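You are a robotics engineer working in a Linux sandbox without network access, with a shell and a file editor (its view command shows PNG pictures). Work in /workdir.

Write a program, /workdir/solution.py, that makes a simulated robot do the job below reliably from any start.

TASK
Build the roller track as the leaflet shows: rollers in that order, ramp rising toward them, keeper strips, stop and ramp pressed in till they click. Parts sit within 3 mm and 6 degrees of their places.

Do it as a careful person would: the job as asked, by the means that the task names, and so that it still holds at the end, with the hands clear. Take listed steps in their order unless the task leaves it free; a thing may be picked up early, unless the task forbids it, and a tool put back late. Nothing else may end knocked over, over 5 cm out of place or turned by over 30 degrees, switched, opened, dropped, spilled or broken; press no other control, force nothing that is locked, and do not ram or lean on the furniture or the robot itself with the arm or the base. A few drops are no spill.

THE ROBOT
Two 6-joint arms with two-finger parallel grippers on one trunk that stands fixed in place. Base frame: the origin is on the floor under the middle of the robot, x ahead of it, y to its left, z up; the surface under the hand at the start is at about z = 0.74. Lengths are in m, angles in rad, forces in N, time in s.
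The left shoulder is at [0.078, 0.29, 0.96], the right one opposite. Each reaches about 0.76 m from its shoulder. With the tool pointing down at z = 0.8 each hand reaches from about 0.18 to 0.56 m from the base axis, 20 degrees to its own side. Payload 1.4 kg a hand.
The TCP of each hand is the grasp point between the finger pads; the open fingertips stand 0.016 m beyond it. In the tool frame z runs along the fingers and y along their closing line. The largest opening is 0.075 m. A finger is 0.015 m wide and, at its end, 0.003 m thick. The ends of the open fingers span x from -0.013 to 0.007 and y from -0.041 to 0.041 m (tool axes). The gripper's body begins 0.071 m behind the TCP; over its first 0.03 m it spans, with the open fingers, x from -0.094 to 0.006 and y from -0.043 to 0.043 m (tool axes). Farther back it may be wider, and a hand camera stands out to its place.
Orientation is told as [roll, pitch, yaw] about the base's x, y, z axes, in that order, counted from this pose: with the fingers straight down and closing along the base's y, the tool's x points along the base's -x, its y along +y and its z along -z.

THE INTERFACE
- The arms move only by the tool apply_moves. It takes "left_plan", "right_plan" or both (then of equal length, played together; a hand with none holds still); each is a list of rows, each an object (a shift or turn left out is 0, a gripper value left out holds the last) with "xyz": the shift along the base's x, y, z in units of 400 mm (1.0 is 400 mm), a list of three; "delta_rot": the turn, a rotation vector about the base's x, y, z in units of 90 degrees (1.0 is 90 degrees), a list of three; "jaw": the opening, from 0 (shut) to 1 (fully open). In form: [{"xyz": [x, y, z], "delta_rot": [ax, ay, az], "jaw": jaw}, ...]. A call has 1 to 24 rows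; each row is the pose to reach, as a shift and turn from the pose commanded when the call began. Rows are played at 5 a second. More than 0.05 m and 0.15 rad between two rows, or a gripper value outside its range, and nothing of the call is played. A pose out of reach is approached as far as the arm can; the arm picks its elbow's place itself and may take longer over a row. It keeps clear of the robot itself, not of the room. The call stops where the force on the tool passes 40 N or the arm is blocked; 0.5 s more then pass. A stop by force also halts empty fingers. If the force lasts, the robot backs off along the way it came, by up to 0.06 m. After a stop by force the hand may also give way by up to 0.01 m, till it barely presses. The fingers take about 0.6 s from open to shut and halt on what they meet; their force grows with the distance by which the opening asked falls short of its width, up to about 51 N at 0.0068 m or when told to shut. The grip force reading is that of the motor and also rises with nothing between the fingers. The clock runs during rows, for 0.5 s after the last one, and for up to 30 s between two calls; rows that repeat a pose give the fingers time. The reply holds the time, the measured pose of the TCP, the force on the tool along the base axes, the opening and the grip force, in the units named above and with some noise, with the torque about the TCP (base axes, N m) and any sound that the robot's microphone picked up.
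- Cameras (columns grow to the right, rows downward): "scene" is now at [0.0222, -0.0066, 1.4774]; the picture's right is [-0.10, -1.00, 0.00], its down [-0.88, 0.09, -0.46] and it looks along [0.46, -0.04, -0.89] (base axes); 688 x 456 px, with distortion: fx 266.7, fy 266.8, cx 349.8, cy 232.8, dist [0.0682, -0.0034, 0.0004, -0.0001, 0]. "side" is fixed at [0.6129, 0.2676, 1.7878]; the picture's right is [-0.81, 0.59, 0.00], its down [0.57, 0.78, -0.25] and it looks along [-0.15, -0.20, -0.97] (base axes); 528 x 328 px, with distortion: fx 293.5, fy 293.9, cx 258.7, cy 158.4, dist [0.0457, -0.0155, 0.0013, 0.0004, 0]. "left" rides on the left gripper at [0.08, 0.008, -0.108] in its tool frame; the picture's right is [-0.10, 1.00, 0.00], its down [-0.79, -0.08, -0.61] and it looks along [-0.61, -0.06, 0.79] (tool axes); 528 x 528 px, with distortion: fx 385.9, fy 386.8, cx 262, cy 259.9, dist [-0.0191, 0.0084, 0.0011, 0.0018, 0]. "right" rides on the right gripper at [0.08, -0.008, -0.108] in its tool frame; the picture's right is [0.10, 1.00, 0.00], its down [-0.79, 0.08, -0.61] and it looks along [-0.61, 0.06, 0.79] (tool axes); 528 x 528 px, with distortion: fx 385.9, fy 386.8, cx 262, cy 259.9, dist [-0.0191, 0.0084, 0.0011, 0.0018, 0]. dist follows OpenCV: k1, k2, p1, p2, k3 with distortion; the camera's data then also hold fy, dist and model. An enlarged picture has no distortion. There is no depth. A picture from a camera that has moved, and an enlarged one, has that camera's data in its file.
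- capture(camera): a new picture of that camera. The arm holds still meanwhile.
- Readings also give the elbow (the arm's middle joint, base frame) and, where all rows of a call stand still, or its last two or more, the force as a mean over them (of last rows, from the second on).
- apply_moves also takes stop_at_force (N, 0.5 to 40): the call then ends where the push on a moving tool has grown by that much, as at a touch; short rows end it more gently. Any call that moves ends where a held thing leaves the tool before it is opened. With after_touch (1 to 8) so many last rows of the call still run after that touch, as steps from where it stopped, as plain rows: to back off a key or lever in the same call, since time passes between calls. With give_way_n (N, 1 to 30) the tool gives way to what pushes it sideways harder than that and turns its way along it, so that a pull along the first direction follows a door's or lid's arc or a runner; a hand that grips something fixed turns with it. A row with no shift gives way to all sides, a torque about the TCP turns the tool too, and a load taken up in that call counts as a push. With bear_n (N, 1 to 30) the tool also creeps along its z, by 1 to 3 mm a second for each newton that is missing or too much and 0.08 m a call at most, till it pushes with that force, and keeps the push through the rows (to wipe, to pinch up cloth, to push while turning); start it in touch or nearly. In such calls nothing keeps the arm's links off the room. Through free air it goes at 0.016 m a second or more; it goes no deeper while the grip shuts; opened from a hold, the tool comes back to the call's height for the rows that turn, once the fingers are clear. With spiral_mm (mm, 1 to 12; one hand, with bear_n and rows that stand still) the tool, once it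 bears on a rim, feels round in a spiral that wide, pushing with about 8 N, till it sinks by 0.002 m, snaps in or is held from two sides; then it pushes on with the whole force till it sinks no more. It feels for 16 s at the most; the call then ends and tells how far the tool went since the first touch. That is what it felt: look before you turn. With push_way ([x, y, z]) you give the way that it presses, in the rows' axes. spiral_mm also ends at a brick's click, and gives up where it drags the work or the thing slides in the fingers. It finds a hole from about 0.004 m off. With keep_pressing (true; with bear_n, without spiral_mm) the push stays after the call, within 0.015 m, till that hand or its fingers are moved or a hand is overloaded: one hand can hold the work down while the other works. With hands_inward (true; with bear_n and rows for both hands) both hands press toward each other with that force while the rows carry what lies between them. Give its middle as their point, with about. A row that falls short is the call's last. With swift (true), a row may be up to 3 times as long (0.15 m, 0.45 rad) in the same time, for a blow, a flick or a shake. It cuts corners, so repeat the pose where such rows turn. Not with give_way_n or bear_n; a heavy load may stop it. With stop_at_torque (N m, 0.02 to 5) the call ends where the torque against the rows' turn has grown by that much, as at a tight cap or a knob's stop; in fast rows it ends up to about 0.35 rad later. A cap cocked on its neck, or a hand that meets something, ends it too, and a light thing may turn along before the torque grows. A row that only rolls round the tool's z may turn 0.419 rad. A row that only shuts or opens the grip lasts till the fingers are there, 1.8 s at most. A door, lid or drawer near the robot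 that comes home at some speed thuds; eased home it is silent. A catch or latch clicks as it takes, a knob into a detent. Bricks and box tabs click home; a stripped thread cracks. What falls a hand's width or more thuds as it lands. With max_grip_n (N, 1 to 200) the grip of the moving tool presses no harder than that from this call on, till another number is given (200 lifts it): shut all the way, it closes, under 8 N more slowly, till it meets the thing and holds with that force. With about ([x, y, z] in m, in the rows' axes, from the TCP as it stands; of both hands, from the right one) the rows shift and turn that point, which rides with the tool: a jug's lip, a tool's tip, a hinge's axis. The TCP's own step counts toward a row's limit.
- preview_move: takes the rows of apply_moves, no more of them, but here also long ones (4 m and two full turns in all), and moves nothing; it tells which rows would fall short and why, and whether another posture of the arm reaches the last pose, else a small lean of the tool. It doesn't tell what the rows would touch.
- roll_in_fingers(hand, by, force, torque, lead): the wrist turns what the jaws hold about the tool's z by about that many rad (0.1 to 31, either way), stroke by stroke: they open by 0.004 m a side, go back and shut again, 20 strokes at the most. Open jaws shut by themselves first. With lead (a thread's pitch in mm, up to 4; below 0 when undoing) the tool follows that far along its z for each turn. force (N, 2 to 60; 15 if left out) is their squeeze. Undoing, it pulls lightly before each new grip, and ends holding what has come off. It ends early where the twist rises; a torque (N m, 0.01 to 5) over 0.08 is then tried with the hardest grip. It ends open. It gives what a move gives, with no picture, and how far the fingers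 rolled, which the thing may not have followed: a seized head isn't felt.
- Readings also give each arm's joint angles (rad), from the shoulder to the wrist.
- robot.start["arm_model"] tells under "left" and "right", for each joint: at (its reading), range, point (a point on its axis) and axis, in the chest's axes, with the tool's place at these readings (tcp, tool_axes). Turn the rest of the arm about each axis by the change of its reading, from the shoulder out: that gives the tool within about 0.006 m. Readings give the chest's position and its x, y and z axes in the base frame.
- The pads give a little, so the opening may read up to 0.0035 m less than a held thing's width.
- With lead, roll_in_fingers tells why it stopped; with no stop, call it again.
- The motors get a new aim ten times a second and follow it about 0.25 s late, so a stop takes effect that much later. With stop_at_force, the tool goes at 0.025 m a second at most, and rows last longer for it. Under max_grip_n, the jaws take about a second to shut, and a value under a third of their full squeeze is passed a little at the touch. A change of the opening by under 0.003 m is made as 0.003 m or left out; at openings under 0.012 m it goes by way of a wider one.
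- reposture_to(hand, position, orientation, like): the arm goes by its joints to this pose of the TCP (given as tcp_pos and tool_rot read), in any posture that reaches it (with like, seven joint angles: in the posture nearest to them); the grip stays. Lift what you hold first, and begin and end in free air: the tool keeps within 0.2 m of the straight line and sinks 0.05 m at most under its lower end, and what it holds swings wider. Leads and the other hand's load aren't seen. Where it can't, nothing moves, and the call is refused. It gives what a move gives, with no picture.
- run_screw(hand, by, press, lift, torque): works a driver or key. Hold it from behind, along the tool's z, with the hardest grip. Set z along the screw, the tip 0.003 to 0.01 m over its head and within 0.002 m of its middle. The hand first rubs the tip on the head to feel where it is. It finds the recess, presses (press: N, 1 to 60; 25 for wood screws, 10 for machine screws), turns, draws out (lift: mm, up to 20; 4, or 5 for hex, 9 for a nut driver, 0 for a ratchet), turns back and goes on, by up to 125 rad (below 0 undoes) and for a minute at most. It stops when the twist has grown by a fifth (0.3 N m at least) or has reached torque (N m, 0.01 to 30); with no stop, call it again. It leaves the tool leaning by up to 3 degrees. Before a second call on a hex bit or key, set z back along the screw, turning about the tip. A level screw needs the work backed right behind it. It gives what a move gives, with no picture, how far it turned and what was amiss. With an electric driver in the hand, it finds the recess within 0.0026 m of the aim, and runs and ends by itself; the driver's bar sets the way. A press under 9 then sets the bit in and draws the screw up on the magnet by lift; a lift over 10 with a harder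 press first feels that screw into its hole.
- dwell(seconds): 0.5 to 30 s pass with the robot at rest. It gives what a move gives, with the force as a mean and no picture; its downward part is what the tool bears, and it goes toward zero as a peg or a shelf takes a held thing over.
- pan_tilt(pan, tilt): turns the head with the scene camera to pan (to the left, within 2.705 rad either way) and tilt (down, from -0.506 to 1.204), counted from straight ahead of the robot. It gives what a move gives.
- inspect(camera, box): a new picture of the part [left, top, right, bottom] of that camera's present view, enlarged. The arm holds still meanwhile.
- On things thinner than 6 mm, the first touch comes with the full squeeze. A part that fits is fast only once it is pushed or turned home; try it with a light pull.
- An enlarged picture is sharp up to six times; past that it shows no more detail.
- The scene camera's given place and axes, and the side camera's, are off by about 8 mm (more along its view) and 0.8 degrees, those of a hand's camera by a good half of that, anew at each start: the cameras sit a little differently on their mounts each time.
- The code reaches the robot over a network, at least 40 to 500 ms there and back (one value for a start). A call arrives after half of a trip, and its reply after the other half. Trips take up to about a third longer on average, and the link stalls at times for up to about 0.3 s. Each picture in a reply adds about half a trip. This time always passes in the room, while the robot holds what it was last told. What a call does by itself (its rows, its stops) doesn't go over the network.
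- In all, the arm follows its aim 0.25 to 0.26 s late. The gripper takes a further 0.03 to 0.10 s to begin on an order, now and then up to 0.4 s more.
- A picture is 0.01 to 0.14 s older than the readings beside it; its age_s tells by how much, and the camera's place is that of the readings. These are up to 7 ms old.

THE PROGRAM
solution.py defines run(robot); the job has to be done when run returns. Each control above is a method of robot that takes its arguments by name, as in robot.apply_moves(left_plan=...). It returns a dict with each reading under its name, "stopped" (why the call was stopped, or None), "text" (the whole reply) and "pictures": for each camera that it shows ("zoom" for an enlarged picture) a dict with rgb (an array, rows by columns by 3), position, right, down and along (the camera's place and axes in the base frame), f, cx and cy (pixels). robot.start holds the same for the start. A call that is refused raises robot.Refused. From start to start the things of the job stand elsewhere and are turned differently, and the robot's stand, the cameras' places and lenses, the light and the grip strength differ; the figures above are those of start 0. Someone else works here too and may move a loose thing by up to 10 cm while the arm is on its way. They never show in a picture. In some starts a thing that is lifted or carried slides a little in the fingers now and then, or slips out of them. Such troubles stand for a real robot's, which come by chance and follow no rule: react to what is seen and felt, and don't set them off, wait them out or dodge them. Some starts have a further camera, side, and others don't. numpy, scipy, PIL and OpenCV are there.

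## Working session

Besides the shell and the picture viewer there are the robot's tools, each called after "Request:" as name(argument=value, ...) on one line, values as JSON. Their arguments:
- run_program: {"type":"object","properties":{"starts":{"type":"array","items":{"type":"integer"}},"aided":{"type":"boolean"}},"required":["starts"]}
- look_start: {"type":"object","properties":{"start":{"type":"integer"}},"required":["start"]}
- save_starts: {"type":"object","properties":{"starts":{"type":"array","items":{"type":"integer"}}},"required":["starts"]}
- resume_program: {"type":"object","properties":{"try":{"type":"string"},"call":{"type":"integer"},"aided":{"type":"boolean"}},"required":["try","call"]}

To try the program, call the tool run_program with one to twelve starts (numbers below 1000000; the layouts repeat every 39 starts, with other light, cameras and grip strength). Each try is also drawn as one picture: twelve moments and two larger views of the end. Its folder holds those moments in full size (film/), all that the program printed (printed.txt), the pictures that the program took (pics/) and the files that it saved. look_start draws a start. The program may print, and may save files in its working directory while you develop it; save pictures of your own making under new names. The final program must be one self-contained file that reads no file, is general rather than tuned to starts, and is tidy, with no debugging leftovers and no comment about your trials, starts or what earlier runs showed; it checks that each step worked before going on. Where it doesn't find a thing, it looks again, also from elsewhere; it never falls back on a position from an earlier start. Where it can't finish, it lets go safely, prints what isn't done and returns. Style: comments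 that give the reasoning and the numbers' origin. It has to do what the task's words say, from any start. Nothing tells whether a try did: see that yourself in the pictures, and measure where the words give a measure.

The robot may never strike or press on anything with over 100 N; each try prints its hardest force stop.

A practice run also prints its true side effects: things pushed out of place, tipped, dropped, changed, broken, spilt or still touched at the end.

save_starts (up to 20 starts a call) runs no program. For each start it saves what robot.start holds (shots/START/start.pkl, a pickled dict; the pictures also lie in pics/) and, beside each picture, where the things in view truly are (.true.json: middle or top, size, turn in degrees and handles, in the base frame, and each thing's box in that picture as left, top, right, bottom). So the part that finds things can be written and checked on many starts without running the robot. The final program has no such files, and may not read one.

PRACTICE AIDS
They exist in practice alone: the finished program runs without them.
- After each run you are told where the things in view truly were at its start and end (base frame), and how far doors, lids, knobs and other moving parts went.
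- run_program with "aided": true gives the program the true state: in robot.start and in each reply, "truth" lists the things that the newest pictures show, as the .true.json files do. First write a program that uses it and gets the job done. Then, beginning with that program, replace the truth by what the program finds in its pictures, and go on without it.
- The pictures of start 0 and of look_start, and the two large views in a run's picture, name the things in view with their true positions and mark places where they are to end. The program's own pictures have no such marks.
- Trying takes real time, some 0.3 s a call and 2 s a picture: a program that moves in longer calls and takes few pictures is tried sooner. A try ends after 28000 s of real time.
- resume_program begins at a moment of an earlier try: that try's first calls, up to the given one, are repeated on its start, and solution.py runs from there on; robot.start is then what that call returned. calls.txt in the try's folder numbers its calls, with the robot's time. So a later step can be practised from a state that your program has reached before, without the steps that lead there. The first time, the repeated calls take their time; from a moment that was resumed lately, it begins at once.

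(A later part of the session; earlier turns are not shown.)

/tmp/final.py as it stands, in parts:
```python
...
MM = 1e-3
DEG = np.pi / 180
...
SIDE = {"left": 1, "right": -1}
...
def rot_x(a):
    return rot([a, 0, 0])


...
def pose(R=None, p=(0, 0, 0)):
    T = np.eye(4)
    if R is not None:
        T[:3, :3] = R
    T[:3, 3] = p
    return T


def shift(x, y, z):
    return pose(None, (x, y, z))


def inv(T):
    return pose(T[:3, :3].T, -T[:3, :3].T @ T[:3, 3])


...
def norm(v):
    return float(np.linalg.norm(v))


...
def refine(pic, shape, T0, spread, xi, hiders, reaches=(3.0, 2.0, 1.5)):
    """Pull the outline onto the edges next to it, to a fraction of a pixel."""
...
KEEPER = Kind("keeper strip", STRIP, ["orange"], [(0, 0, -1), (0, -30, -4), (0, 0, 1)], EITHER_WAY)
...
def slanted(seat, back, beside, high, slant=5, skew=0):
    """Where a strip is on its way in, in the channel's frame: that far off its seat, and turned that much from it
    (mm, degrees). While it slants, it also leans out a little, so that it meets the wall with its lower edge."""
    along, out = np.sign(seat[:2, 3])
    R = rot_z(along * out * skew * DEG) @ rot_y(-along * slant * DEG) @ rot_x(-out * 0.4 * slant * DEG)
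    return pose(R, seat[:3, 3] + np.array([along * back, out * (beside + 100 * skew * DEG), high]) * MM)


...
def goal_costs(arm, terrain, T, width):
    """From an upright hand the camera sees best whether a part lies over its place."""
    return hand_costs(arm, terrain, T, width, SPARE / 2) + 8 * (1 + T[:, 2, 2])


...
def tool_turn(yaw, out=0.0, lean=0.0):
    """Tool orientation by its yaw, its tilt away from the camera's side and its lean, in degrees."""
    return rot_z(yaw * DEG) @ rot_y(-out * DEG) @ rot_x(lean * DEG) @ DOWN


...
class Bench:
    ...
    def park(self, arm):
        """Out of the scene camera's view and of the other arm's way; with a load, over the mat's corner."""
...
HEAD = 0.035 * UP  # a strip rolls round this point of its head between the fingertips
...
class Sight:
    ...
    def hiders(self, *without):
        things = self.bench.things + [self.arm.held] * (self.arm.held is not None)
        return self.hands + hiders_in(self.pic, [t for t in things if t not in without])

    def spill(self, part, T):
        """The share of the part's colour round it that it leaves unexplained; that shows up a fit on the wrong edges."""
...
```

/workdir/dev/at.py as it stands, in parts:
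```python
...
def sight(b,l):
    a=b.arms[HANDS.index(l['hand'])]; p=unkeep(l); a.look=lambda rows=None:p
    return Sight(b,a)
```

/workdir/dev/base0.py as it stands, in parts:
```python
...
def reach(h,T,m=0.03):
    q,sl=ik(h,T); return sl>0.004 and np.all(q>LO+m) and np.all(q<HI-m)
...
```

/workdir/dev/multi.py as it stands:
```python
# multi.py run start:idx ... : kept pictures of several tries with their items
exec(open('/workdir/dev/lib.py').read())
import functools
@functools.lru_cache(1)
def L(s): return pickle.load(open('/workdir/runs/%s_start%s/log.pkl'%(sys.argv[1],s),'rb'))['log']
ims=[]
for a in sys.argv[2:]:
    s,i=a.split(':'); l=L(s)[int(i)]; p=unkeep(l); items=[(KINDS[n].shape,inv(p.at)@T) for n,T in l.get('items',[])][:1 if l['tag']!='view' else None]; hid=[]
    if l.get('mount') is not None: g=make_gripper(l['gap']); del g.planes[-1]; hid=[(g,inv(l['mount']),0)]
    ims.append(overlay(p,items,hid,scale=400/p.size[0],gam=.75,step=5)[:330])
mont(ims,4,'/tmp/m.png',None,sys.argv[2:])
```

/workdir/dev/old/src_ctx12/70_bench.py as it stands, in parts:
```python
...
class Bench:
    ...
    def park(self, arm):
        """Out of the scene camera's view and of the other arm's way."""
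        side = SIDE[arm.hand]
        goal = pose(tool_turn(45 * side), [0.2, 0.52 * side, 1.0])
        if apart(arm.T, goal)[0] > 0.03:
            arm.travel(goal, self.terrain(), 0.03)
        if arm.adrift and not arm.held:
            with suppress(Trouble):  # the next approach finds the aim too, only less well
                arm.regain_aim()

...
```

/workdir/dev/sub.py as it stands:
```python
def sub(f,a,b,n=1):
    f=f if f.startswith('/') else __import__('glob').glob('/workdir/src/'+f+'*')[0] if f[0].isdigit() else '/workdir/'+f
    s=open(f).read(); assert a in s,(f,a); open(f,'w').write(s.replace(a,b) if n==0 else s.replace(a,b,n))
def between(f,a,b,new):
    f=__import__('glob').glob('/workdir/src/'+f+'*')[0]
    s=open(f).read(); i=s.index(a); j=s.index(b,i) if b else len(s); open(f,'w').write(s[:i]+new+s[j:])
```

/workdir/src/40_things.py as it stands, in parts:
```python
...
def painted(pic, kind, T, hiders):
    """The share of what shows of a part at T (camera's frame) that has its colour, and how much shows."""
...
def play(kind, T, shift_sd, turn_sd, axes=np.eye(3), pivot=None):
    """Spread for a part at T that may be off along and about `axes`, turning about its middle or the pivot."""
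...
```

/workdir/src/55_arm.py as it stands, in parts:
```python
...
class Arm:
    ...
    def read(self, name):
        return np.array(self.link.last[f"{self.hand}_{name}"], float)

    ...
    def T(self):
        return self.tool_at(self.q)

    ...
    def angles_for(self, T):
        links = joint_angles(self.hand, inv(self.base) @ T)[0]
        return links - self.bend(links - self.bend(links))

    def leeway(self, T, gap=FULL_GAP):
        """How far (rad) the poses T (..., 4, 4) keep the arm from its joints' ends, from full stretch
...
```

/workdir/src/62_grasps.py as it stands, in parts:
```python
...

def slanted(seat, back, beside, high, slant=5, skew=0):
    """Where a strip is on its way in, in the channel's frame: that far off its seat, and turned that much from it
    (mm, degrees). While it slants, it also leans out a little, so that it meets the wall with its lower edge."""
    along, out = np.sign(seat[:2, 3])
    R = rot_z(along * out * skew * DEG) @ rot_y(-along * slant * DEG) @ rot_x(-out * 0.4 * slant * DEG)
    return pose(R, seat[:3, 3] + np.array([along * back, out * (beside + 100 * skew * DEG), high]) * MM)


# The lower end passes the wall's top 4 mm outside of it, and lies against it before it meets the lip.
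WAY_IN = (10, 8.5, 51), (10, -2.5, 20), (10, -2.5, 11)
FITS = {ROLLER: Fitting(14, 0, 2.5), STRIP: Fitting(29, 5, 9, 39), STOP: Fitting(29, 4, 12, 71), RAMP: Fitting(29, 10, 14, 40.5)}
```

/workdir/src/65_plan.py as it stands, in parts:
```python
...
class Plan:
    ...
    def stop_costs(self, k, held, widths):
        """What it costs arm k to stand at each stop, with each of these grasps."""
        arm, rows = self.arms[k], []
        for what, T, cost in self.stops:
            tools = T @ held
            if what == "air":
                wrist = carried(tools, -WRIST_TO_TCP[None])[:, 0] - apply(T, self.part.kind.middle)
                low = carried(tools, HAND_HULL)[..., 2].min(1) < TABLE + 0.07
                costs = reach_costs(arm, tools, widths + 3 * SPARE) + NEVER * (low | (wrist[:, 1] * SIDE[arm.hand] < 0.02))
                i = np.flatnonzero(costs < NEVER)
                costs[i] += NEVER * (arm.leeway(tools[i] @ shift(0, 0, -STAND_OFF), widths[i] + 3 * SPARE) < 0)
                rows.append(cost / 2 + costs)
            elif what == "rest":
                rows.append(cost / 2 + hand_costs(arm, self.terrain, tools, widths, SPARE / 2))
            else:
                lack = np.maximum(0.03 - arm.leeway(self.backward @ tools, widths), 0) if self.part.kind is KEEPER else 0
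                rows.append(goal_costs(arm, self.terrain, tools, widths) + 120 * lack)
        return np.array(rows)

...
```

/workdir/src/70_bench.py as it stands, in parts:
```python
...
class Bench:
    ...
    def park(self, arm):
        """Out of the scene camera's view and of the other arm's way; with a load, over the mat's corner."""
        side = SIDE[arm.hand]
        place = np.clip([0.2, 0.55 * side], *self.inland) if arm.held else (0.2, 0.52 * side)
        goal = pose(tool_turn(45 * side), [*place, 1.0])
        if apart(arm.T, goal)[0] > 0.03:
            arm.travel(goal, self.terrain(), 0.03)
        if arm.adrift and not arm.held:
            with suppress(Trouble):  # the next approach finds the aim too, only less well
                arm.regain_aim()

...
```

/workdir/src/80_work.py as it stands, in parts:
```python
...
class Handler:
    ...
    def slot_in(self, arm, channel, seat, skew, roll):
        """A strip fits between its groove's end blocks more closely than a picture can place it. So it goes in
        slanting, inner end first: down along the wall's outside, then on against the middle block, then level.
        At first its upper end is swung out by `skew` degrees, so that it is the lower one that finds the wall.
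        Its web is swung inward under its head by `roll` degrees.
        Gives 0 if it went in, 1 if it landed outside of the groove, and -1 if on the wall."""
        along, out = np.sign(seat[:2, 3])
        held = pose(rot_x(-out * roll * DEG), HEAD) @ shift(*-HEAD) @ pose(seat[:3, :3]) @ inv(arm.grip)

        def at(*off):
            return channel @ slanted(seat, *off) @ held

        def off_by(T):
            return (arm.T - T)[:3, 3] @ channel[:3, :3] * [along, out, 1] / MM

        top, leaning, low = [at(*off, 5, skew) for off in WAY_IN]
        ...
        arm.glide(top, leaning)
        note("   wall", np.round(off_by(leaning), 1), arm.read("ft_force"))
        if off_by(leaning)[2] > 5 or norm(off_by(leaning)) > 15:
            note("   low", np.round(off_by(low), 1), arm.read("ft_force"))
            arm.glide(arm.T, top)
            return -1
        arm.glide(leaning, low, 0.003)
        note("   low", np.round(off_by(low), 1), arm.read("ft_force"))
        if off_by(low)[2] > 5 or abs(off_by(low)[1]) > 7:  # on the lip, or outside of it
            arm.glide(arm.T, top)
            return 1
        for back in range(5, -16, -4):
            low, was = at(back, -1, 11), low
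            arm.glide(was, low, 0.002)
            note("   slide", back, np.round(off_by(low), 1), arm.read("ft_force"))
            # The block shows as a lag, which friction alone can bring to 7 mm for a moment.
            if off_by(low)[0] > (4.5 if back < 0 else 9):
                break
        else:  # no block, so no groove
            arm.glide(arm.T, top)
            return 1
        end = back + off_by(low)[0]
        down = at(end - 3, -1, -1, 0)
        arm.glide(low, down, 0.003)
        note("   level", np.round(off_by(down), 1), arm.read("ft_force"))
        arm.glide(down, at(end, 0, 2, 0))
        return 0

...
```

```bash
cd /workdir; cat runs/044_start68/notes.txt | sed -e 's/  */ /g; s/\[ /[/g' | cut -c1-250
```

```text
pick keeper strip right cost 3.5 [0.587 -0.236 0.763] w13 tip[0 0 32] dir[0. 0. -1.] lean10
 ap want [0.238 1.079 0.894 1.008 1.658 -1.369] side [1 1 1 -1 1 1] lag [0.005 0.012 0.01 0.007 0.007 0.007] aim [0.243 1.091 0.904 1.001 1.665 -1.362] got [0.241 1.078 0.895 1.01 1.66 -1.366] 0 False
 settle right 0 [1.1 -1. 0. ] 0.21
 loose keeper strip [0.84 0.42 0.84] 0.84 [1.3 -4.2 0.1] [1. -4.8 0.6] up 85.4
 #0 loose call 391
 ap want [0.226 0.995 1.13 0.777 1.648 -1.38 ] side [1 1 1 -1 1 1] lag [0.003 0.013 0.009 0.009 0.005 0.005] aim [0.229 1.007 1.139 0.768 1.653 -1.376] got [0.227 1.002 1.117 0.789 1.647 -1.379] 1 False
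 settle right 0 [0.1 -0.7 0.5] 0.36
 down [-0.1 0.6 -0. ] [-0.5 -0.2 2.2] open 34
 gap 12.9 of 13.2 force 54
 held 0.77 gap 12.9 [-1.7 -0.4 0.5 8.3 -0.5 0.1]
 #1 held call 397
next goal cost 1.3 [0.529 -0.25 0.748]
 ap want [0.034 0.788 1.336 0.89 1.593 1.446] side [1 1 1 -1 1 1] lag [0.003 0.01 0.014 0.014 0.006 0.004] aim [0.036 0.797 1.35 0.876 1.599 1.45 ] got [0.033 0.789 1.348 0.879 1.595 1.444] 2 False
 ap want [0.034 0.788 1.336 0.89 1.593 1.446] side [1 1 1 -1 1 1] lag [0.003 0.009 0.011 0.011 0.005 0.005] aim [0.037 0.797 1.346 0.88 1.598 1.451] got [0.032 0.786 1.339 0.891 1.593 1.444] 3 False
 settle right 1 [0.9 0.8 0. ] 0.12
 held 0.78 gap 12.3 [-1.1 0.1 -1.5 -8.4 3.3 -0.1]
 #2 held call 401
 channel 0.68 [-0.5 -0.1 0.3 0. 0.4 0. ]
 ap want [0.06 0.939 1.045 1.174 1.659 1.475] side [1 1 1 -1 1 1] lag [0.003 0.01 0.01 0.011 0.005 0.005] aim [0.064 0.949 1.055 1.163 1.664 1.481] got [0.062 0.93 1.063 1.161 1.66 1.478] 4 False
 settle right 0 [0.9 -0.4 0.6] 0.22
 held 0.86 gap 12.3 [1.2 0.1 1.6 0.1 -1.1 0.2]
 #3 held call 403
 channel 0.75 [-0.2 0.1 0.6 -0.2 0.3 0. ]
 ap want [0.073 1.058 0.782 1.35 1.733 1.47 ] side [1 -1 1 -1 1 1] lag [0.003 0.012 0.006 0.008 0.005 0.004] aim [0.076 1.046 0.787 1.342 1.738 1.474] got [0.073 1.073 0.776 1.351 1.732 1.469] 0 False
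 ap want [0.073 1.058 0.782 1.35 1.733 1.47 ] side [1 -1 1 -1 1 1] lag [0.003 0.023 0.009 0.008 0.006 0.005] aim [0.076 1.036 0.791 1.341 1.74 1.474] got [0.074 1.045 0.818 1.324 1.734 1.468] 1 False
 settle right 1 [1.6 -0.1 3. ] 0.14
 wall [0.8 1. 0.8] [3.3 1.5 -0.9]
 low [-1.4 0.9 4. ] [-2.8 -0.1 -0.5]
 slide 5 [-0.1 0.2 3.2] [3.4 -0.4 -0.2]
 slide 1 [-0.2 0.7 2.9] [2.2 -0.5 -1.8]
 slide -3 [0.9 -0.3 1.6] [2.5 -0.2 -1.8]
 slide -7 [4.4 0. 1.3] [1.3 -1.6 -1.2]
 slide -11 [7.5 0.2 2. ] [4.1 -1.3 -1.1]
 level [5.1 1.1 4.1] [3.3 -0.2 0.4]
inserted 1 0
 channel 0.67 [2.3 0.1 0.9 -0.4 0.3 -0.1]
 sits keeper strip [0.89 0.39] [0.8 -0. 0.4 0.3 -0.9 -0.2]
 #4 sits call 418
SEATED keeper strip t 832 [([0.532, -0.25, 0.763], 97.0, 0)] [([0.492, -0.151, 0.756], -83.0, 0)]
```

```bash
cd /workdir; cat > /tmp/e.py <<'E'
exec(open('/workdir/dev/sub.py').read())
sub('70','''        place = np.clip([0.2, 0.55 * side], *self.inland) if arm.held else (0.2, 0.52 * side)
        goal = pose(tool_turn(45 * side), [*place, 1.0])
''','''        goal = pose(tool_turn(45 * side), [0.2, 0.52 * side, 1.0])
        if arm.held:
            goal = pose(tool_turn(45 * side, 25), [*np.clip([0.3, 0.55 * side], *self.inland), 0.95])
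''')
sub('62','''def slanted(seat, back, beside, high, slant=5, skew=0):
    """Where a strip is on its way in, in the channel's frame: that far off its seat, and turned that much from it
    (mm, degrees). While it slants, it also leans out a little, so that it meets the wall with its lower edge."""
''','''def slanted(seat, back, beside, high, lean=2, slant=5, skew=0):
    """Where a strip is on its way in, in the channel's frame: that far off its seat, and turned that much from it
    (mm, degrees). It leans out a little, so that it meets the wall with its lower edge."""
''')
sub('62','rot_x(-out * 0.4 * slant * DEG)','rot_x(-out * lean * DEG)')
sub('62','WAY_IN = (10, 8.5, 51), (10, -2.5, 20), (10, -2.5, 11)','WAY_IN = (10, 8.5, 51, 0), (10, -2.5, 20, 2), (10, -2.5, 11, 2)')
between('80','''        held = pose(rot_x(-out * roll''','''        def off_by''','''
        def at(back, beside, high, lean=2, *turns):
            # High up, each degree that the hand leans out would cost 4 mm of its reach.
            rolled = pose(rot_x(-out * (roll if high < 30 else min(roll, 0)) * DEG), HEAD) @ shift(*-HEAD)
            return channel @ slanted(seat, back, beside, high, lean, *turns) @ rolled @ pose(seat[:3, :3]) @ inv(arm.grip)

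''')
sub('80','down = at(end - 3, -1, -1, 0)','down = at(end - 3, -1, -1, 0, 0)')
sub('80','at(end, 0, 2, 0))','at(end, 0, 2, 0, 0))')
sub('80','if off_by(low)[2] > 5 or abs(off_by(low)[1]) > 7:','if off_by(low)[2] > 7 or abs(off_by(low)[1]) > 7:')
sub('65','''                lack = np.maximum(0.03 - arm.leeway(self.backward @ tools, widths), 0) if self.part.kind is KEEPER else 0
                rows.append(goal_costs(arm, self.terrain, tools, widths) + 120 * lack)
''','''                leeway = arm.leeway(self.backward @ tools, widths) if self.part.kind is KEEPER else 1.0
                rows.append(goal_costs(arm, self.terrain, tools, widths) + np.interp(leeway, (-0.3, 0.03, 0.25), (40, 2, 0)))
''')
E
python3 /tmp/e.py; cat > /tmp/t.py <<'E'
exec(open('/workdir/dev/at.py').read())
for d,i in (('042_start73',77),('042_start46',75),('042_start62',83),('042_start68',69),('042_start76',60),('042_start48',70)):
    b,l=at('/workdir/runs/'+d,i)
    for arm in b.arms:
        side=SIDE[arm.hand]; goal=pose(tool_turn(45 * side, 25), [*np.clip([0.3, 0.55 * side], *b.inland), 0.95]); print(d,arm.hand,goal[:3,3],goal[:3,2],'%.2f'%arm.leeway(goal),np.round(arm.angles_for(goal),2))
        if arm.held:
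            arm.play=lambda aims,jaw=None:print('   way',len(aims),np.round([[T[0,3] for T in aims][::3]],2))
            b.park(arm)
E
python3 /tmp/t.py; python3 dev/multi.py 042 46:45 62:33 40:82 40:81
```

```text
042_start73 left [0.393 0.544 0.95 ] [ 0.2988  0.2988 -0.9063] 0.77 [-0.64  0.31  1.6   0.76  1.62  0.12]
042_start73 right [ 0.393 -0.55   0.95 ] [ 0.2988 -0.2988 -0.9063] 0.74 [-0.64  0.29  1.62  0.79  1.64  0.13]
   way 2 [[0.54]]
   way 22 [[0.54 0.53 0.52 0.49 0.47 0.44 0.4  0.39]]
042_start46 left [0.386 0.55  0.95 ] [ 0.2988  0.2988 -0.9063] 0.72 [-0.61  0.31  1.6   0.81  1.69  0.18]
   way 2 [[0.53]]
   way 22 [[0.53 0.53 0.51 0.5  0.47 0.44 0.4  0.39]]
042_start46 right [ 0.386 -0.54   0.95 ] [ 0.2988 -0.2988 -0.9063] 0.75 [-0.65  0.28  1.63  0.78  1.62  0.18]
042_start62 left [0.383 0.55  0.95 ] [ 0.2988  0.2988 -0.9063] 0.77 [-0.63  0.28  1.63  0.76  1.64  0.13]
042_start62 right [ 0.383 -0.55   0.95 ] [ 0.2988 -0.2988 -0.9063] 0.68 [-0.61  0.37  1.52  0.86  1.69  0.13]
   way 2 [[0.49]]
   way 21 [[0.5  0.5  0.5  0.48 0.46 0.43 0.4 ]]
042_start68 left [0.386 0.496 0.95 ] [ 0.2988  0.2988 -0.9063] 0.72 [-0.49  0.21  1.72  0.81  1.71  0.18]
042_start68 right [ 0.386 -0.55   0.95 ] [ 0.2988 -0.2988 -0.9063] 0.71 [-0.61  0.33  1.57  0.82  1.7   0.12]
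   way 2 [[0.53]]
   way 19 [[0.53 0.52 0.5  0.47 0.44 0.41 0.39]]
042_start76 left [0.3  0.55 0.95] [ 0.2988  0.2988 -0.9063] 0.73 [-0.78  0.1   1.87  0.8   1.58 -0.05]
042_start76 right [ 0.3  -0.55  0.95] [ 0.2988 -0.2988 -0.9063] 0.79 [-0.85  0.03  1.93  0.75  1.53 -0.09]
   way 2 [[0.38]]
   way 13 [[0.38 0.37 0.34 0.3  0.29]]
042_start48 left [0.398 0.449 0.95 ] [ 0.2988  0.2988 -0.9063] 0.72 [-0.37  0.18  1.77  0.82  1.75  0.38]
042_start48 right [ 0.398 -0.55   0.95 ] [ 0.2988 -0.2988 -0.9063] 0.79 [-0.65  0.27  1.64  0.74  1.65  0.1 ]
```

View /tmp/m.png

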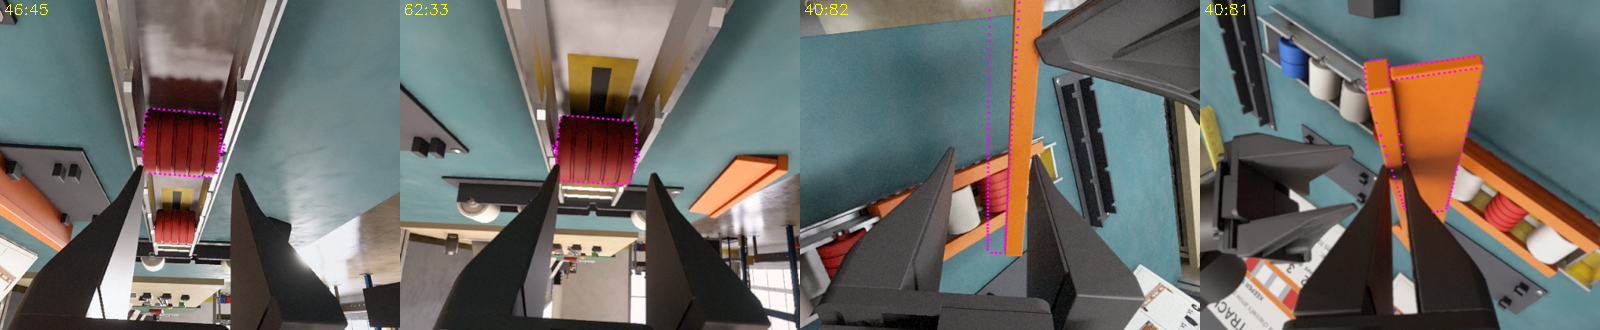

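```bash
cd /workdir; grep -hE '^ sits red' runs/04[012]_start*/notes.txt | grep -oP '\[\K[0-9.-]+(?=\])' | sort -n | head -12 | xargs; grep -hE '^ sits (blue|white)' runs/04[012]_start*/notes.txt | grep -oP '\[\K[0-9.-]+(?=\])' | sort -n | head -12 | xargs; grep -E '^ offered' -A1 runs/039_start*/notes.txt runs/04[012]_start*/notes.txt | paste - - - | awk '$3<0.55' | sed -e 's/  */ /g; s/runs\///g; s/\/notes.txt//g' | cut -c1-130; cat > /tmp/t.py <<'E'
exec(open('/workdir/dev/at.py').read())
for d,i in (('042_start46',45),('042_start62',33)):
    b,l=at('/workdir/runs/'+d,i); s=sight(b,l); n,T=l['items'][0]; part=min(b.parts,key=lambda p:norm(p.middle-T[:3,3]))
    hid=s.hiders(part); sp=play(part.kind,T,np.multiply((1.2,1.2,1),MM),np.multiply((1,1,.7),DEG),np.eye(3))
    fit=refine(s.pic,part.shape,inv(s.pic.at)@T,sp,np.zeros(sp.shape[1]),hid)
    print(fit.share,fit.seen,fit.strain,painted(s.pic,part.kind,fit.T,hid),s.spill(part,T))
E
python3 /tmp/t.py; sed -n '/^def play/,/^def [a-oq-z]/p' src/40_things.py
```

```text
0.4 0.43 0.44 0.48 0.5 0.5 0.5 0.52 0.52 0.52 0.53 0.53
0.52 0.52 0.52 0.54 0.54 0.56 0.56 0.57 0.57 0.57 0.58 0.59
039_start24: offered -0.04 [-0.4 -4.4 -0. -3.6 -0.7 2.9]	039_start24- #68 offered call 398	--
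039_start24: offered 0.39 [ 0.6 -0.3 0.4 0.4 1.3 0.8]	039_start24- #116 offered call 787	--
039_start31: offered 0.54 [ 3.4 -8. 0.5 -3.9 0.3 1.5]	039_start31- #85 offered call 534	--
039_start31: offered 0.49 [ 0.4 -0.7 0.2 0.5 -0.3 0.9]	039_start31- #94 offered call 608	--
040_start34: offered 0.28 [-4.5 1.6 -0.2 0.5 -0.1 0.1]	040_start34- #81 offered call 476	--
040_start34: offered 0.49 [ 0.7 1.9 0.2 0.9 -1.1 -1.6]	040_start34- #210 offered call 1243	--
040_start36: offered 0.43 [-0.4 -0.1 -0. -0.8 -0.5 1.3]	040_start36- #98 offered call 600	--
041_start34: offered 0.34 [-0.9 -2.4 0.2 -0.5 -3.4 -0.9]	041_start34- #142 offered call 1085	--
041_start36: offered -0.65 [-0.5 -2.2 0. 1.2 0. -1.5]	041_start36- #105 offered call 726	--
041_start36: offered 0.42 [ 2.4 -1.5 -0. -5.7 1.3 3.4]	041_start36- #109 offered call 754	--
042_start40: offered -0.61 [-0. -0.7 0. -0.1 -0.7 -4.1]	042_start40- #82 offered call 529	--
042_start75: offered 0.53 [-1.3 -0.7 0.7 -1.8 -0.4 0. ]	042_start75- #115 offered call 774	--
042_start76: offered 0.54 [ 0.4 -0.2 -0.2 -0.3 1.1 1. ]	042_start76- #98 offered call 631	--
0.6589410984874418 334.4 0.3716437859166579 (0.5703125, 0.920863309352518) 0.010900473933649289
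0.6930577734024037 320.0 0.10250417505990762 (0.3875968992248062, 0.9148936170212766) 0.0
def play(kind, T, shift_sd, turn_sd, axes=np.eye(3), pivot=None):
    """Spread for a part at T that may be off along and about `axes`, turning about its middle or the pivot."""
    frame = pose(T[:3, :3].T @ axes, kind.middle if pivot is None else apply(inv(T), pivot))
    spread = adjoint(frame) * np.r_[np.broadcast_to(shift_sd, 3), np.broadcast_to(turn_sd, 3)]
    if kind.round:
        spread[4] = 0  # a roller's spin doesn't show
    return spread


def silhouette(pic, shape, T, canvas, value=1):
```

```bash
cd /workdir; sed -n 1,268p src/30_vision.py
```

```text
# ---------------------------------------------------------------- pictures

BINS = 8  # edge directions told apart in the coarse search
MAT_RGB = np.array([0.6, 0.94, 1.0])  # the mat's colour in a light that makes the white rollers grey


def hsv(rgb):
    """Hue (degrees, from -40 on so that red stays in one piece), saturation and value."""
    h, s, v = cv2.split(cv2.cvtColor(rgb, cv2.COLOR_RGB2HSV))
    return (h + 40) % 360 - 40, s, v


class Picture:
    """One picture with its camera: projection, and maps of where edges lie."""

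    def __init__(self, data):
        self.rgb = data["rgb"]
        self.size = np.array(self.rgb.shape[1::-1])
        self.f = np.array([data["f"], data.get("fy", data["f"])], float)
        self.c = np.array([data["cx"], data["cy"]], float)
        self.dist = None if data.get("dist") is None else np.array(data["dist"], float)
        axes = np.array([data["right"], data["down"], data["along"]]).T
        self.at = pose(Rotation.from_matrix(axes).as_matrix(), data["position"])  # as it is believed to be
        # The root evens out contrast, so that black parts keep their edges.
        self.tone = cv2.GaussianBlur(np.sqrt(self.rgb.astype(np.float32) + 8), (0, 0), 0.8)
        self._nearest = self._paints = self._detail = None

    def project(self, P):
        xy = P[..., :2] / np.maximum(P[..., 2:], 1e-3)
        if self.dist is not None:
            k1, k2, p1, p2, _ = self.dist
            x, y = xy[..., 0], xy[..., 1]
            r = np.minimum(x * x + y * y, 4.0)
            d = 1 + r * (k1 + r * k2)
            xy = np.stack([x * d + 2 * p1 * x * y + p2 * (r + 2 * x * x),
                           y * d + p1 * (r + 2 * y * y) + 2 * p2 * x * y], -1)
        return xy * self.f + self.c

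    def rays(self, u):
        xy = (np.asarray(u, float).reshape(-1, 2) - self.c) / self.f
        if self.dist is not None:
            xy = cv2.undistortPoints(xy[:, None], np.eye(3), self.dist)[:, 0]
        return np.c_[xy, np.ones(len(xy))]

    def inside(self, u, border=0):
        return np.all((u >= border) & (u <= self.size - 1 - border), axis=-1)

    def pixels(self, P):
        """Where points of the base frame show."""
        return self.project(apply(inv(self.at), P))

    def ground(self, u, z):
        """The points at height z that the pixels u show."""
        ray = self.rays(u) @ self.at[:3, :3].T
        return self.at[:3, 3] + ray * (z - self.at[2, 3]) / ray[:, 2:]

    def paint(self, name):
        """Mask of one of the colours on the bench; the limits lie midway between their hues."""
        if self._paints is None:
            rgb = cv2.GaussianBlur(self.rgb, (0, 0), 1.0).astype(np.float32)
            raw, s, v = hsv(rgb)
            mat = (raw > 130) & (raw < 210) & (s > 0.17) & (s < 0.6) & (v > 40)
            # The mat is the same in every light, so it serves to take out colour cast and exposure.
            gain = MAT_RGB / (np.median(rgb[mat], axis=0) if mat.mean() > 0.01 else 100 * MAT_RGB)
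            # That fails where glare clips the red; there a warm colour is one that outdoes the light's own cast.
            glare = (v > 240) & (raw < 85) & (s > max(0.24, 1.04 - gain.min() / gain.max()))
            h, s, v = hsv(rgb * gain.astype(np.float32))
            h = np.where(glare, raw - 5, h)
            green = (h > 155) & (h < 208) & (s > 0.25) & (rgb.min(2) < 225)
            vivid = (s > 0.4) & (v > 0.35) | (s > 0.28) & (v > 1.3) & (h < 80) | glare  # gloss makes paint paler
            pale = ~green & ~vivid & (s < 0.33)
            self._paints = {
                "mat": green & (v > 0.42), "red": vivid & (h < 8), "orange": vivid & (h >= 8) & (h < 36),
                "yellow": vivid & (h >= 36) & (h < 80), "blue": vivid & (h > 208) & (h < 245),
                "white": pale & (v > 1.1), "shaded white": pale & (v > 0.72),
                "black": (v < 0.42) | (~green & ~vivid & (v <= 1.1))}
        return self._paints[name]

    def slopes(self):
        return [cv2.Sobel(self.tone, cv2.CV_32F, *d, scale=1 / 8) for d in ((1, 0), (0, 1))]

    def detail(self, C):
        """How far the pixels of the points C (camera's frame) stand out of their surroundings; soft shading doesn't."""
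        if self._detail is None:
            self._detail = cv2.dilate(np.linalg.norm(self.tone - cv2.GaussianBlur(self.tone, (0, 0), 2.0), axis=2), np.ones((3, 3)))
        u = np.round(self.project(C)).astype(int)
        return self._detail[u[:, 1], u[:, 0]]

    @cached_property
    def grain(self):
        """The slope that noise and the mat's mottle give; an edge must stand out of it."""
        gx, gy = self.slopes()
        return max(0.035, float(np.percentile(np.sqrt((gx * gx + gy * gy).sum(2))[::3, ::3], 40)))

    def nearest_edges(self):
        """For each direction and pixel, the nearest edge pixel of about that direction."""
        if self._nearest is None:
            gx, gy = self.slopes()
            xx, xy, yy = (gx * gx).sum(2), (gx * gy).sum(2), (gy * gy).sum(2)
            angle = 0.5 * np.arctan2(2 * xy, xx - yy)
            strength = np.sqrt(xx + yy)
            gain = 60 / self.grain
            dx, dy = [np.clip(strength * gain * f(angle), -3e4, 3e4).astype(np.int16) for f in (np.cos, np.sin)]
            edge = cv2.Canny(dx, dy, 130, 240, L2gradient=True) > 0
            self._nearest = np.full((BINS,) + edge.shape + (2,), -999, np.int16)
            for b in range(BINS):
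                mask = edge & (np.abs(np.sin(angle - b * np.pi / BINS)) < 0.36)
                if mask.any():
                    label = cv2.distanceTransformWithLabels((~mask).astype(np.uint8), cv2.DIST_L2, 3,
                                                            labelType=cv2.DIST_LABEL_PIXEL)[1]
                    self._nearest[b] = np.argwhere(mask)[:, ::-1].astype(np.int16)[label - 1]
        return self._nearest

    def edge_offsets(self, u, n, reach):
        """How far along the normals n the best edge lies from the pixels u (nan: none)."""
        s = np.arange(-reach - 1.5, reach + 1.51, 0.5)
        along = np.c_[n[:, 1], -n[:, 0]]
        profile = 0
        for k in (-1.5, 0, 1.5):
            m = (u[:, None] + n[:, None] * s[:, None] + along[:, None] * k).astype(np.float32)
            profile = profile + cv2.remap(self.tone, m[..., 0], m[..., 1], cv2.INTER_LINEAR,
                                          borderMode=cv2.BORDER_REPLICATE) / 3
        g = np.linalg.norm(profile[:, 3:] - profile[:, :-3], axis=2) / 1.5
        s = (s[3:] + s[:-3]) / 2
        mid = g[:, 1:-1]
        peak = (mid >= g[:, 2:]) & (mid > g[:, :-2]) & (mid > 1.8 * self.grain)
        merit = peak * np.minimum(mid / self.grain, 10) * np.exp(-(s[1:-1] / (0.7 * reach)) ** 2)
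        j = merit.argmax(1) + 1
        i = np.arange(len(j))
        bend = np.minimum(g[i, j - 1] - 2 * g[i, j] + g[i, j + 1], -1e-6)
        return np.where(merit.max(1) > 0, s[j] + 0.25 * (g[i, j - 1] - g[i, j + 1]) / bend, np.nan)


def outline(pic, shape, T, hiders=(), step=5.0):
    """Points on the edges that show of a shape at T: places, edge directions, weights, outward directions.

    T and the poses of the hiders (shape, pose, margin) are in the camera's frame.
    """
    eye = inv(T)[:3, 3]
    E = shape.edges
    a, d = E[:, :3], E[:, 3:6] - E[:, :3]
    sight = eye - a - d / 2
    span = np.linalg.norm(np.cross(d, unit(sight)), axis=1) / np.linalg.norm(sight, axis=1) * pic.f[0] / step
    count = np.clip(np.round(span), span > 0.4, 200).astype(int)
    i = np.repeat(np.arange(len(E)), count)
    t = (np.arange(len(i)) - np.repeat(np.cumsum(count) - count, count) + 0.75) / (count[i] + 0.5)
    P, D, E = a[i] + d[i] * t[:, None], unit(d)[i], E[i]
    n1, n2, radius = E[:, 6:9], E[:, 9:12], E[:, 12:13]
    sight = unit(eye - P)
    front1, front2 = [np.einsum("ij,ij->i", n, sight) >= 0 for n in (n1, n2)]
    out = unit(np.cross(D, sight))
    out *= np.sign(np.einsum("ij,ij->i", out, n1 + n2))[:, None]
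    rim = front1 != front2
    P = P + radius * np.where(rim[:, None], out, unit(n1 + n2))
    # A rounded edge is tested where the sharp corner of its solid is.
    probe = P + radius * unit(n1 + n2) * 0.75
    w = np.where(rim, E[:, 13], E[:, 14] * front1)
    C = apply(T, P)
    keep = (w > 0) & (C[:, 2] > 0.03) & pic.inside(pic.project(C), 3)
    keep[keep] = ~shape.hides(probe[keep], eye, -0.15 * MM)
    for other, at, margin in hiders:
        back = inv(at)
        keep[keep] = ~other.hides(apply(back, C[keep]), back[:3, 3], margin)
    return P[keep], D[keep], w[keep], (out * rim[:, None])[keep]


def linearise(pic, P, D, T):
    """Pixels, edge normals, and how a small motion in the shape's frame shifts the edges."""
    C = apply(T, P)
    u = pic.project(C)
    flow = np.stack([(pic.project(C + T[:3, k] * 1e-5) - u) / 1e-5 for k in range(3)], -1)
    t = unit(np.einsum("ijk,ik->ij", flow, D))
    n = np.c_[-t[:, 1], t[:, 0]]
    push = np.einsum("ij,ijk->ik", n, flow)
    return u, n, np.c_[push, np.cross(P, push)]


class Fit:
    """T: pose in the camera's frame. info: what the picture tells of a motion in the shape's
    frame. share: the part of the outline that lies on edges. seen: the outline's length, px."""

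    def __init__(self, T, info=None, share=0.0, seen=0.0, strain=0.0):
        self.T, self.share, self.seen, self.strain = T, share, seen, strain
        self.info = np.zeros((6, 6)) if info is None else info


def search(pic, shape, T, spread, hiders, keep):
    """Coarse search round T: the best few distinct values of xi, for poses T * motion(spread @ xi)."""
    P, D, w, _ = outline(pic, shape, T, hiders, 4.0)
    if len(P) < 12:
        return []
    rng = np.random.default_rng(0)
    pick = rng.permutation(len(P))[:350]
    P, D, w = P[pick], D[pick], w[pick]
    u, n, J = linearise(pic, P, D, T)
    J = J @ spread
    sway = float(np.sqrt(np.mean((J * J).sum(1))))
    if sway < 1.0:
        return [np.zeros(spread.shape[1])]
    bins = np.round(np.arctan2(n[:, 1], n[:, 0]) / np.pi * BINS).astype(int) % BINS
    nearest = pic.nearest_edges()
    P32, top = P.astype(np.float32), pic.size - 1

    def misses(xi, m=len(P)):
        v = xi @ spread.T
        R = (T[:3, :3] @ Rotation.from_rotvec(v[:, 3:]).as_matrix()).astype(np.float32)
        u = pic.project(P32[:m] @ R.transpose(0, 2, 1) + apply(T, v[:, :3])[:, None].astype(np.float32))
        at = np.clip(u + 0.5, 0, top).astype(int)
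        return nearest[bins[:m], at[..., 1], at[..., 0]] - u

    def merit(xi, width, m=len(P)):
        miss = (misses(xi, m) ** 2).sum(2)
        return np.exp(-miss / (2 * width ** 2)) @ w[:m] / w[:m].sum() - 0.002 * (xi * xi).sum(1)

    k = spread.shape[1]
    xi = rng.normal(size=(int(np.clip(12 * sway ** 2, 60, 4000)), k)) * 1.2
    xi[0] = 0
    width = float(np.clip(sway / 4, 1.5, 7))
    xi = xi[np.argsort(-merit(xi, width, min(len(P), 160)))[:int(np.clip(5 * sway, 12, 90))]]
    for width in np.geomspace(width, 1.0, 9):
        miss = misses(xi)
        weight = w / (1 + (miss * miss).sum(2) / width ** 2) ** 2 / (width ** 2 * len(P) / 60)
        JW = J.T * weight[:, None]
        pull = JW @ (miss * n).sum(2)[..., None] - xi[..., None]
        xi = xi + np.linalg.solve(JW @ J + np.eye(k), pull)[..., 0]
    best = []
    for x in xi[np.argsort(-merit(xi, 1.0))]:
        if all(np.sqrt(np.mean((J @ (x - y)) ** 2)) > 1.2 for y in best):
            best.append(x)
        if len(best) == keep:
            break
    return best


def refine(pic, shape, T0, spread, xi, hiders, reaches=(3.0, 2.0, 1.5)):
    """Pull the outline onto the edges next to it, to a fraction of a pixel."""
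    P, D, w, out = outline(pic, shape, T0 @ motion(spread @ xi), hiders, 4.0)
    if len(P) < 12:
        return Fit(T0)
    # Neighbouring points err alike, so a whole outline counts as 40 independent ones at most.
    trust = 1 / (0.3 ** 2 * max(1.0, w.sum() / 40))
    # Blur makes a thing look a little fatter or thinner; that must not be taken for distance.
    x = np.r_[xi, 0]
    for reach in reaches:
        u, n, J = linearise(pic, P, D, T0 @ motion(spread @ x[:-1]))
        A = np.c_[J @ spread, 0.3 * np.sign((J[:, :3] * out).sum(1))]
        miss = pic.edge_offsets(u, n, reach) - A[:, -1] * x[-1]
        found = np.isfinite(miss)
        miss, step = np.nan_to_num(miss), np.zeros(len(x))
        for _ in range(3):
            weight = found * w * trust / (1 + ((miss - A @ step) / (0.4 * reach)) ** 2)
            step = np.linalg.solve((A.T * weight) @ A + np.eye(len(x)), (A.T * weight) @ miss - x)
        x = x + step
    share = (found * w * np.exp(-0.5 * ((miss - A @ step) / 0.7) ** 2)).sum() / w.sum()
    fat = (J.T * weight) @ A[:, -1]
    info = (J.T * weight) @ J - np.outer(fat, fat) / (1 + weight @ A[:, -1] ** 2)
    return Fit(T0 @ motion(spread @ x[:-1]), info, share, 4.0 * w.sum(), float(x @ x))


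def fit_shape(pic, shape, T, spread, hiders=(), keep=3):
    """The pose near T that best explains the picture.

    spread (6 x k) holds the standard motions, in the shape's frame, by which T may be off.
    """
    fits = [refine(pic, shape, T, spread, xi, hiders) for xi in search(pic, shape, T, spread, hiders, keep)]
    return max(fits, key=lambda f: f.share - 0.002 * f.strain, default=Fit(T))
```

```bash
cd /workdir && ls && wc -l src/*
```

```text
dev
pics
runs
shots
solution.py
src
start0
   112 src/10_geom.py
    89 src/15_arm.py
   101 src/20_shape.py
   135 src/25_parts.py
   268 src/30_vision.py
   179 src/40_things.py
   323 src/45_survey.py
   106 src/50_terrain.py
   290 src/55_arm.py
    97 src/60_calibration.py
   134 src/62_grasps.py
   312 src/65_plan.py
   228 src/70_bench.py
   161 src/75_sight.py
   383 src/80_work.py
   172 src/90_job.py
  3090 total
```

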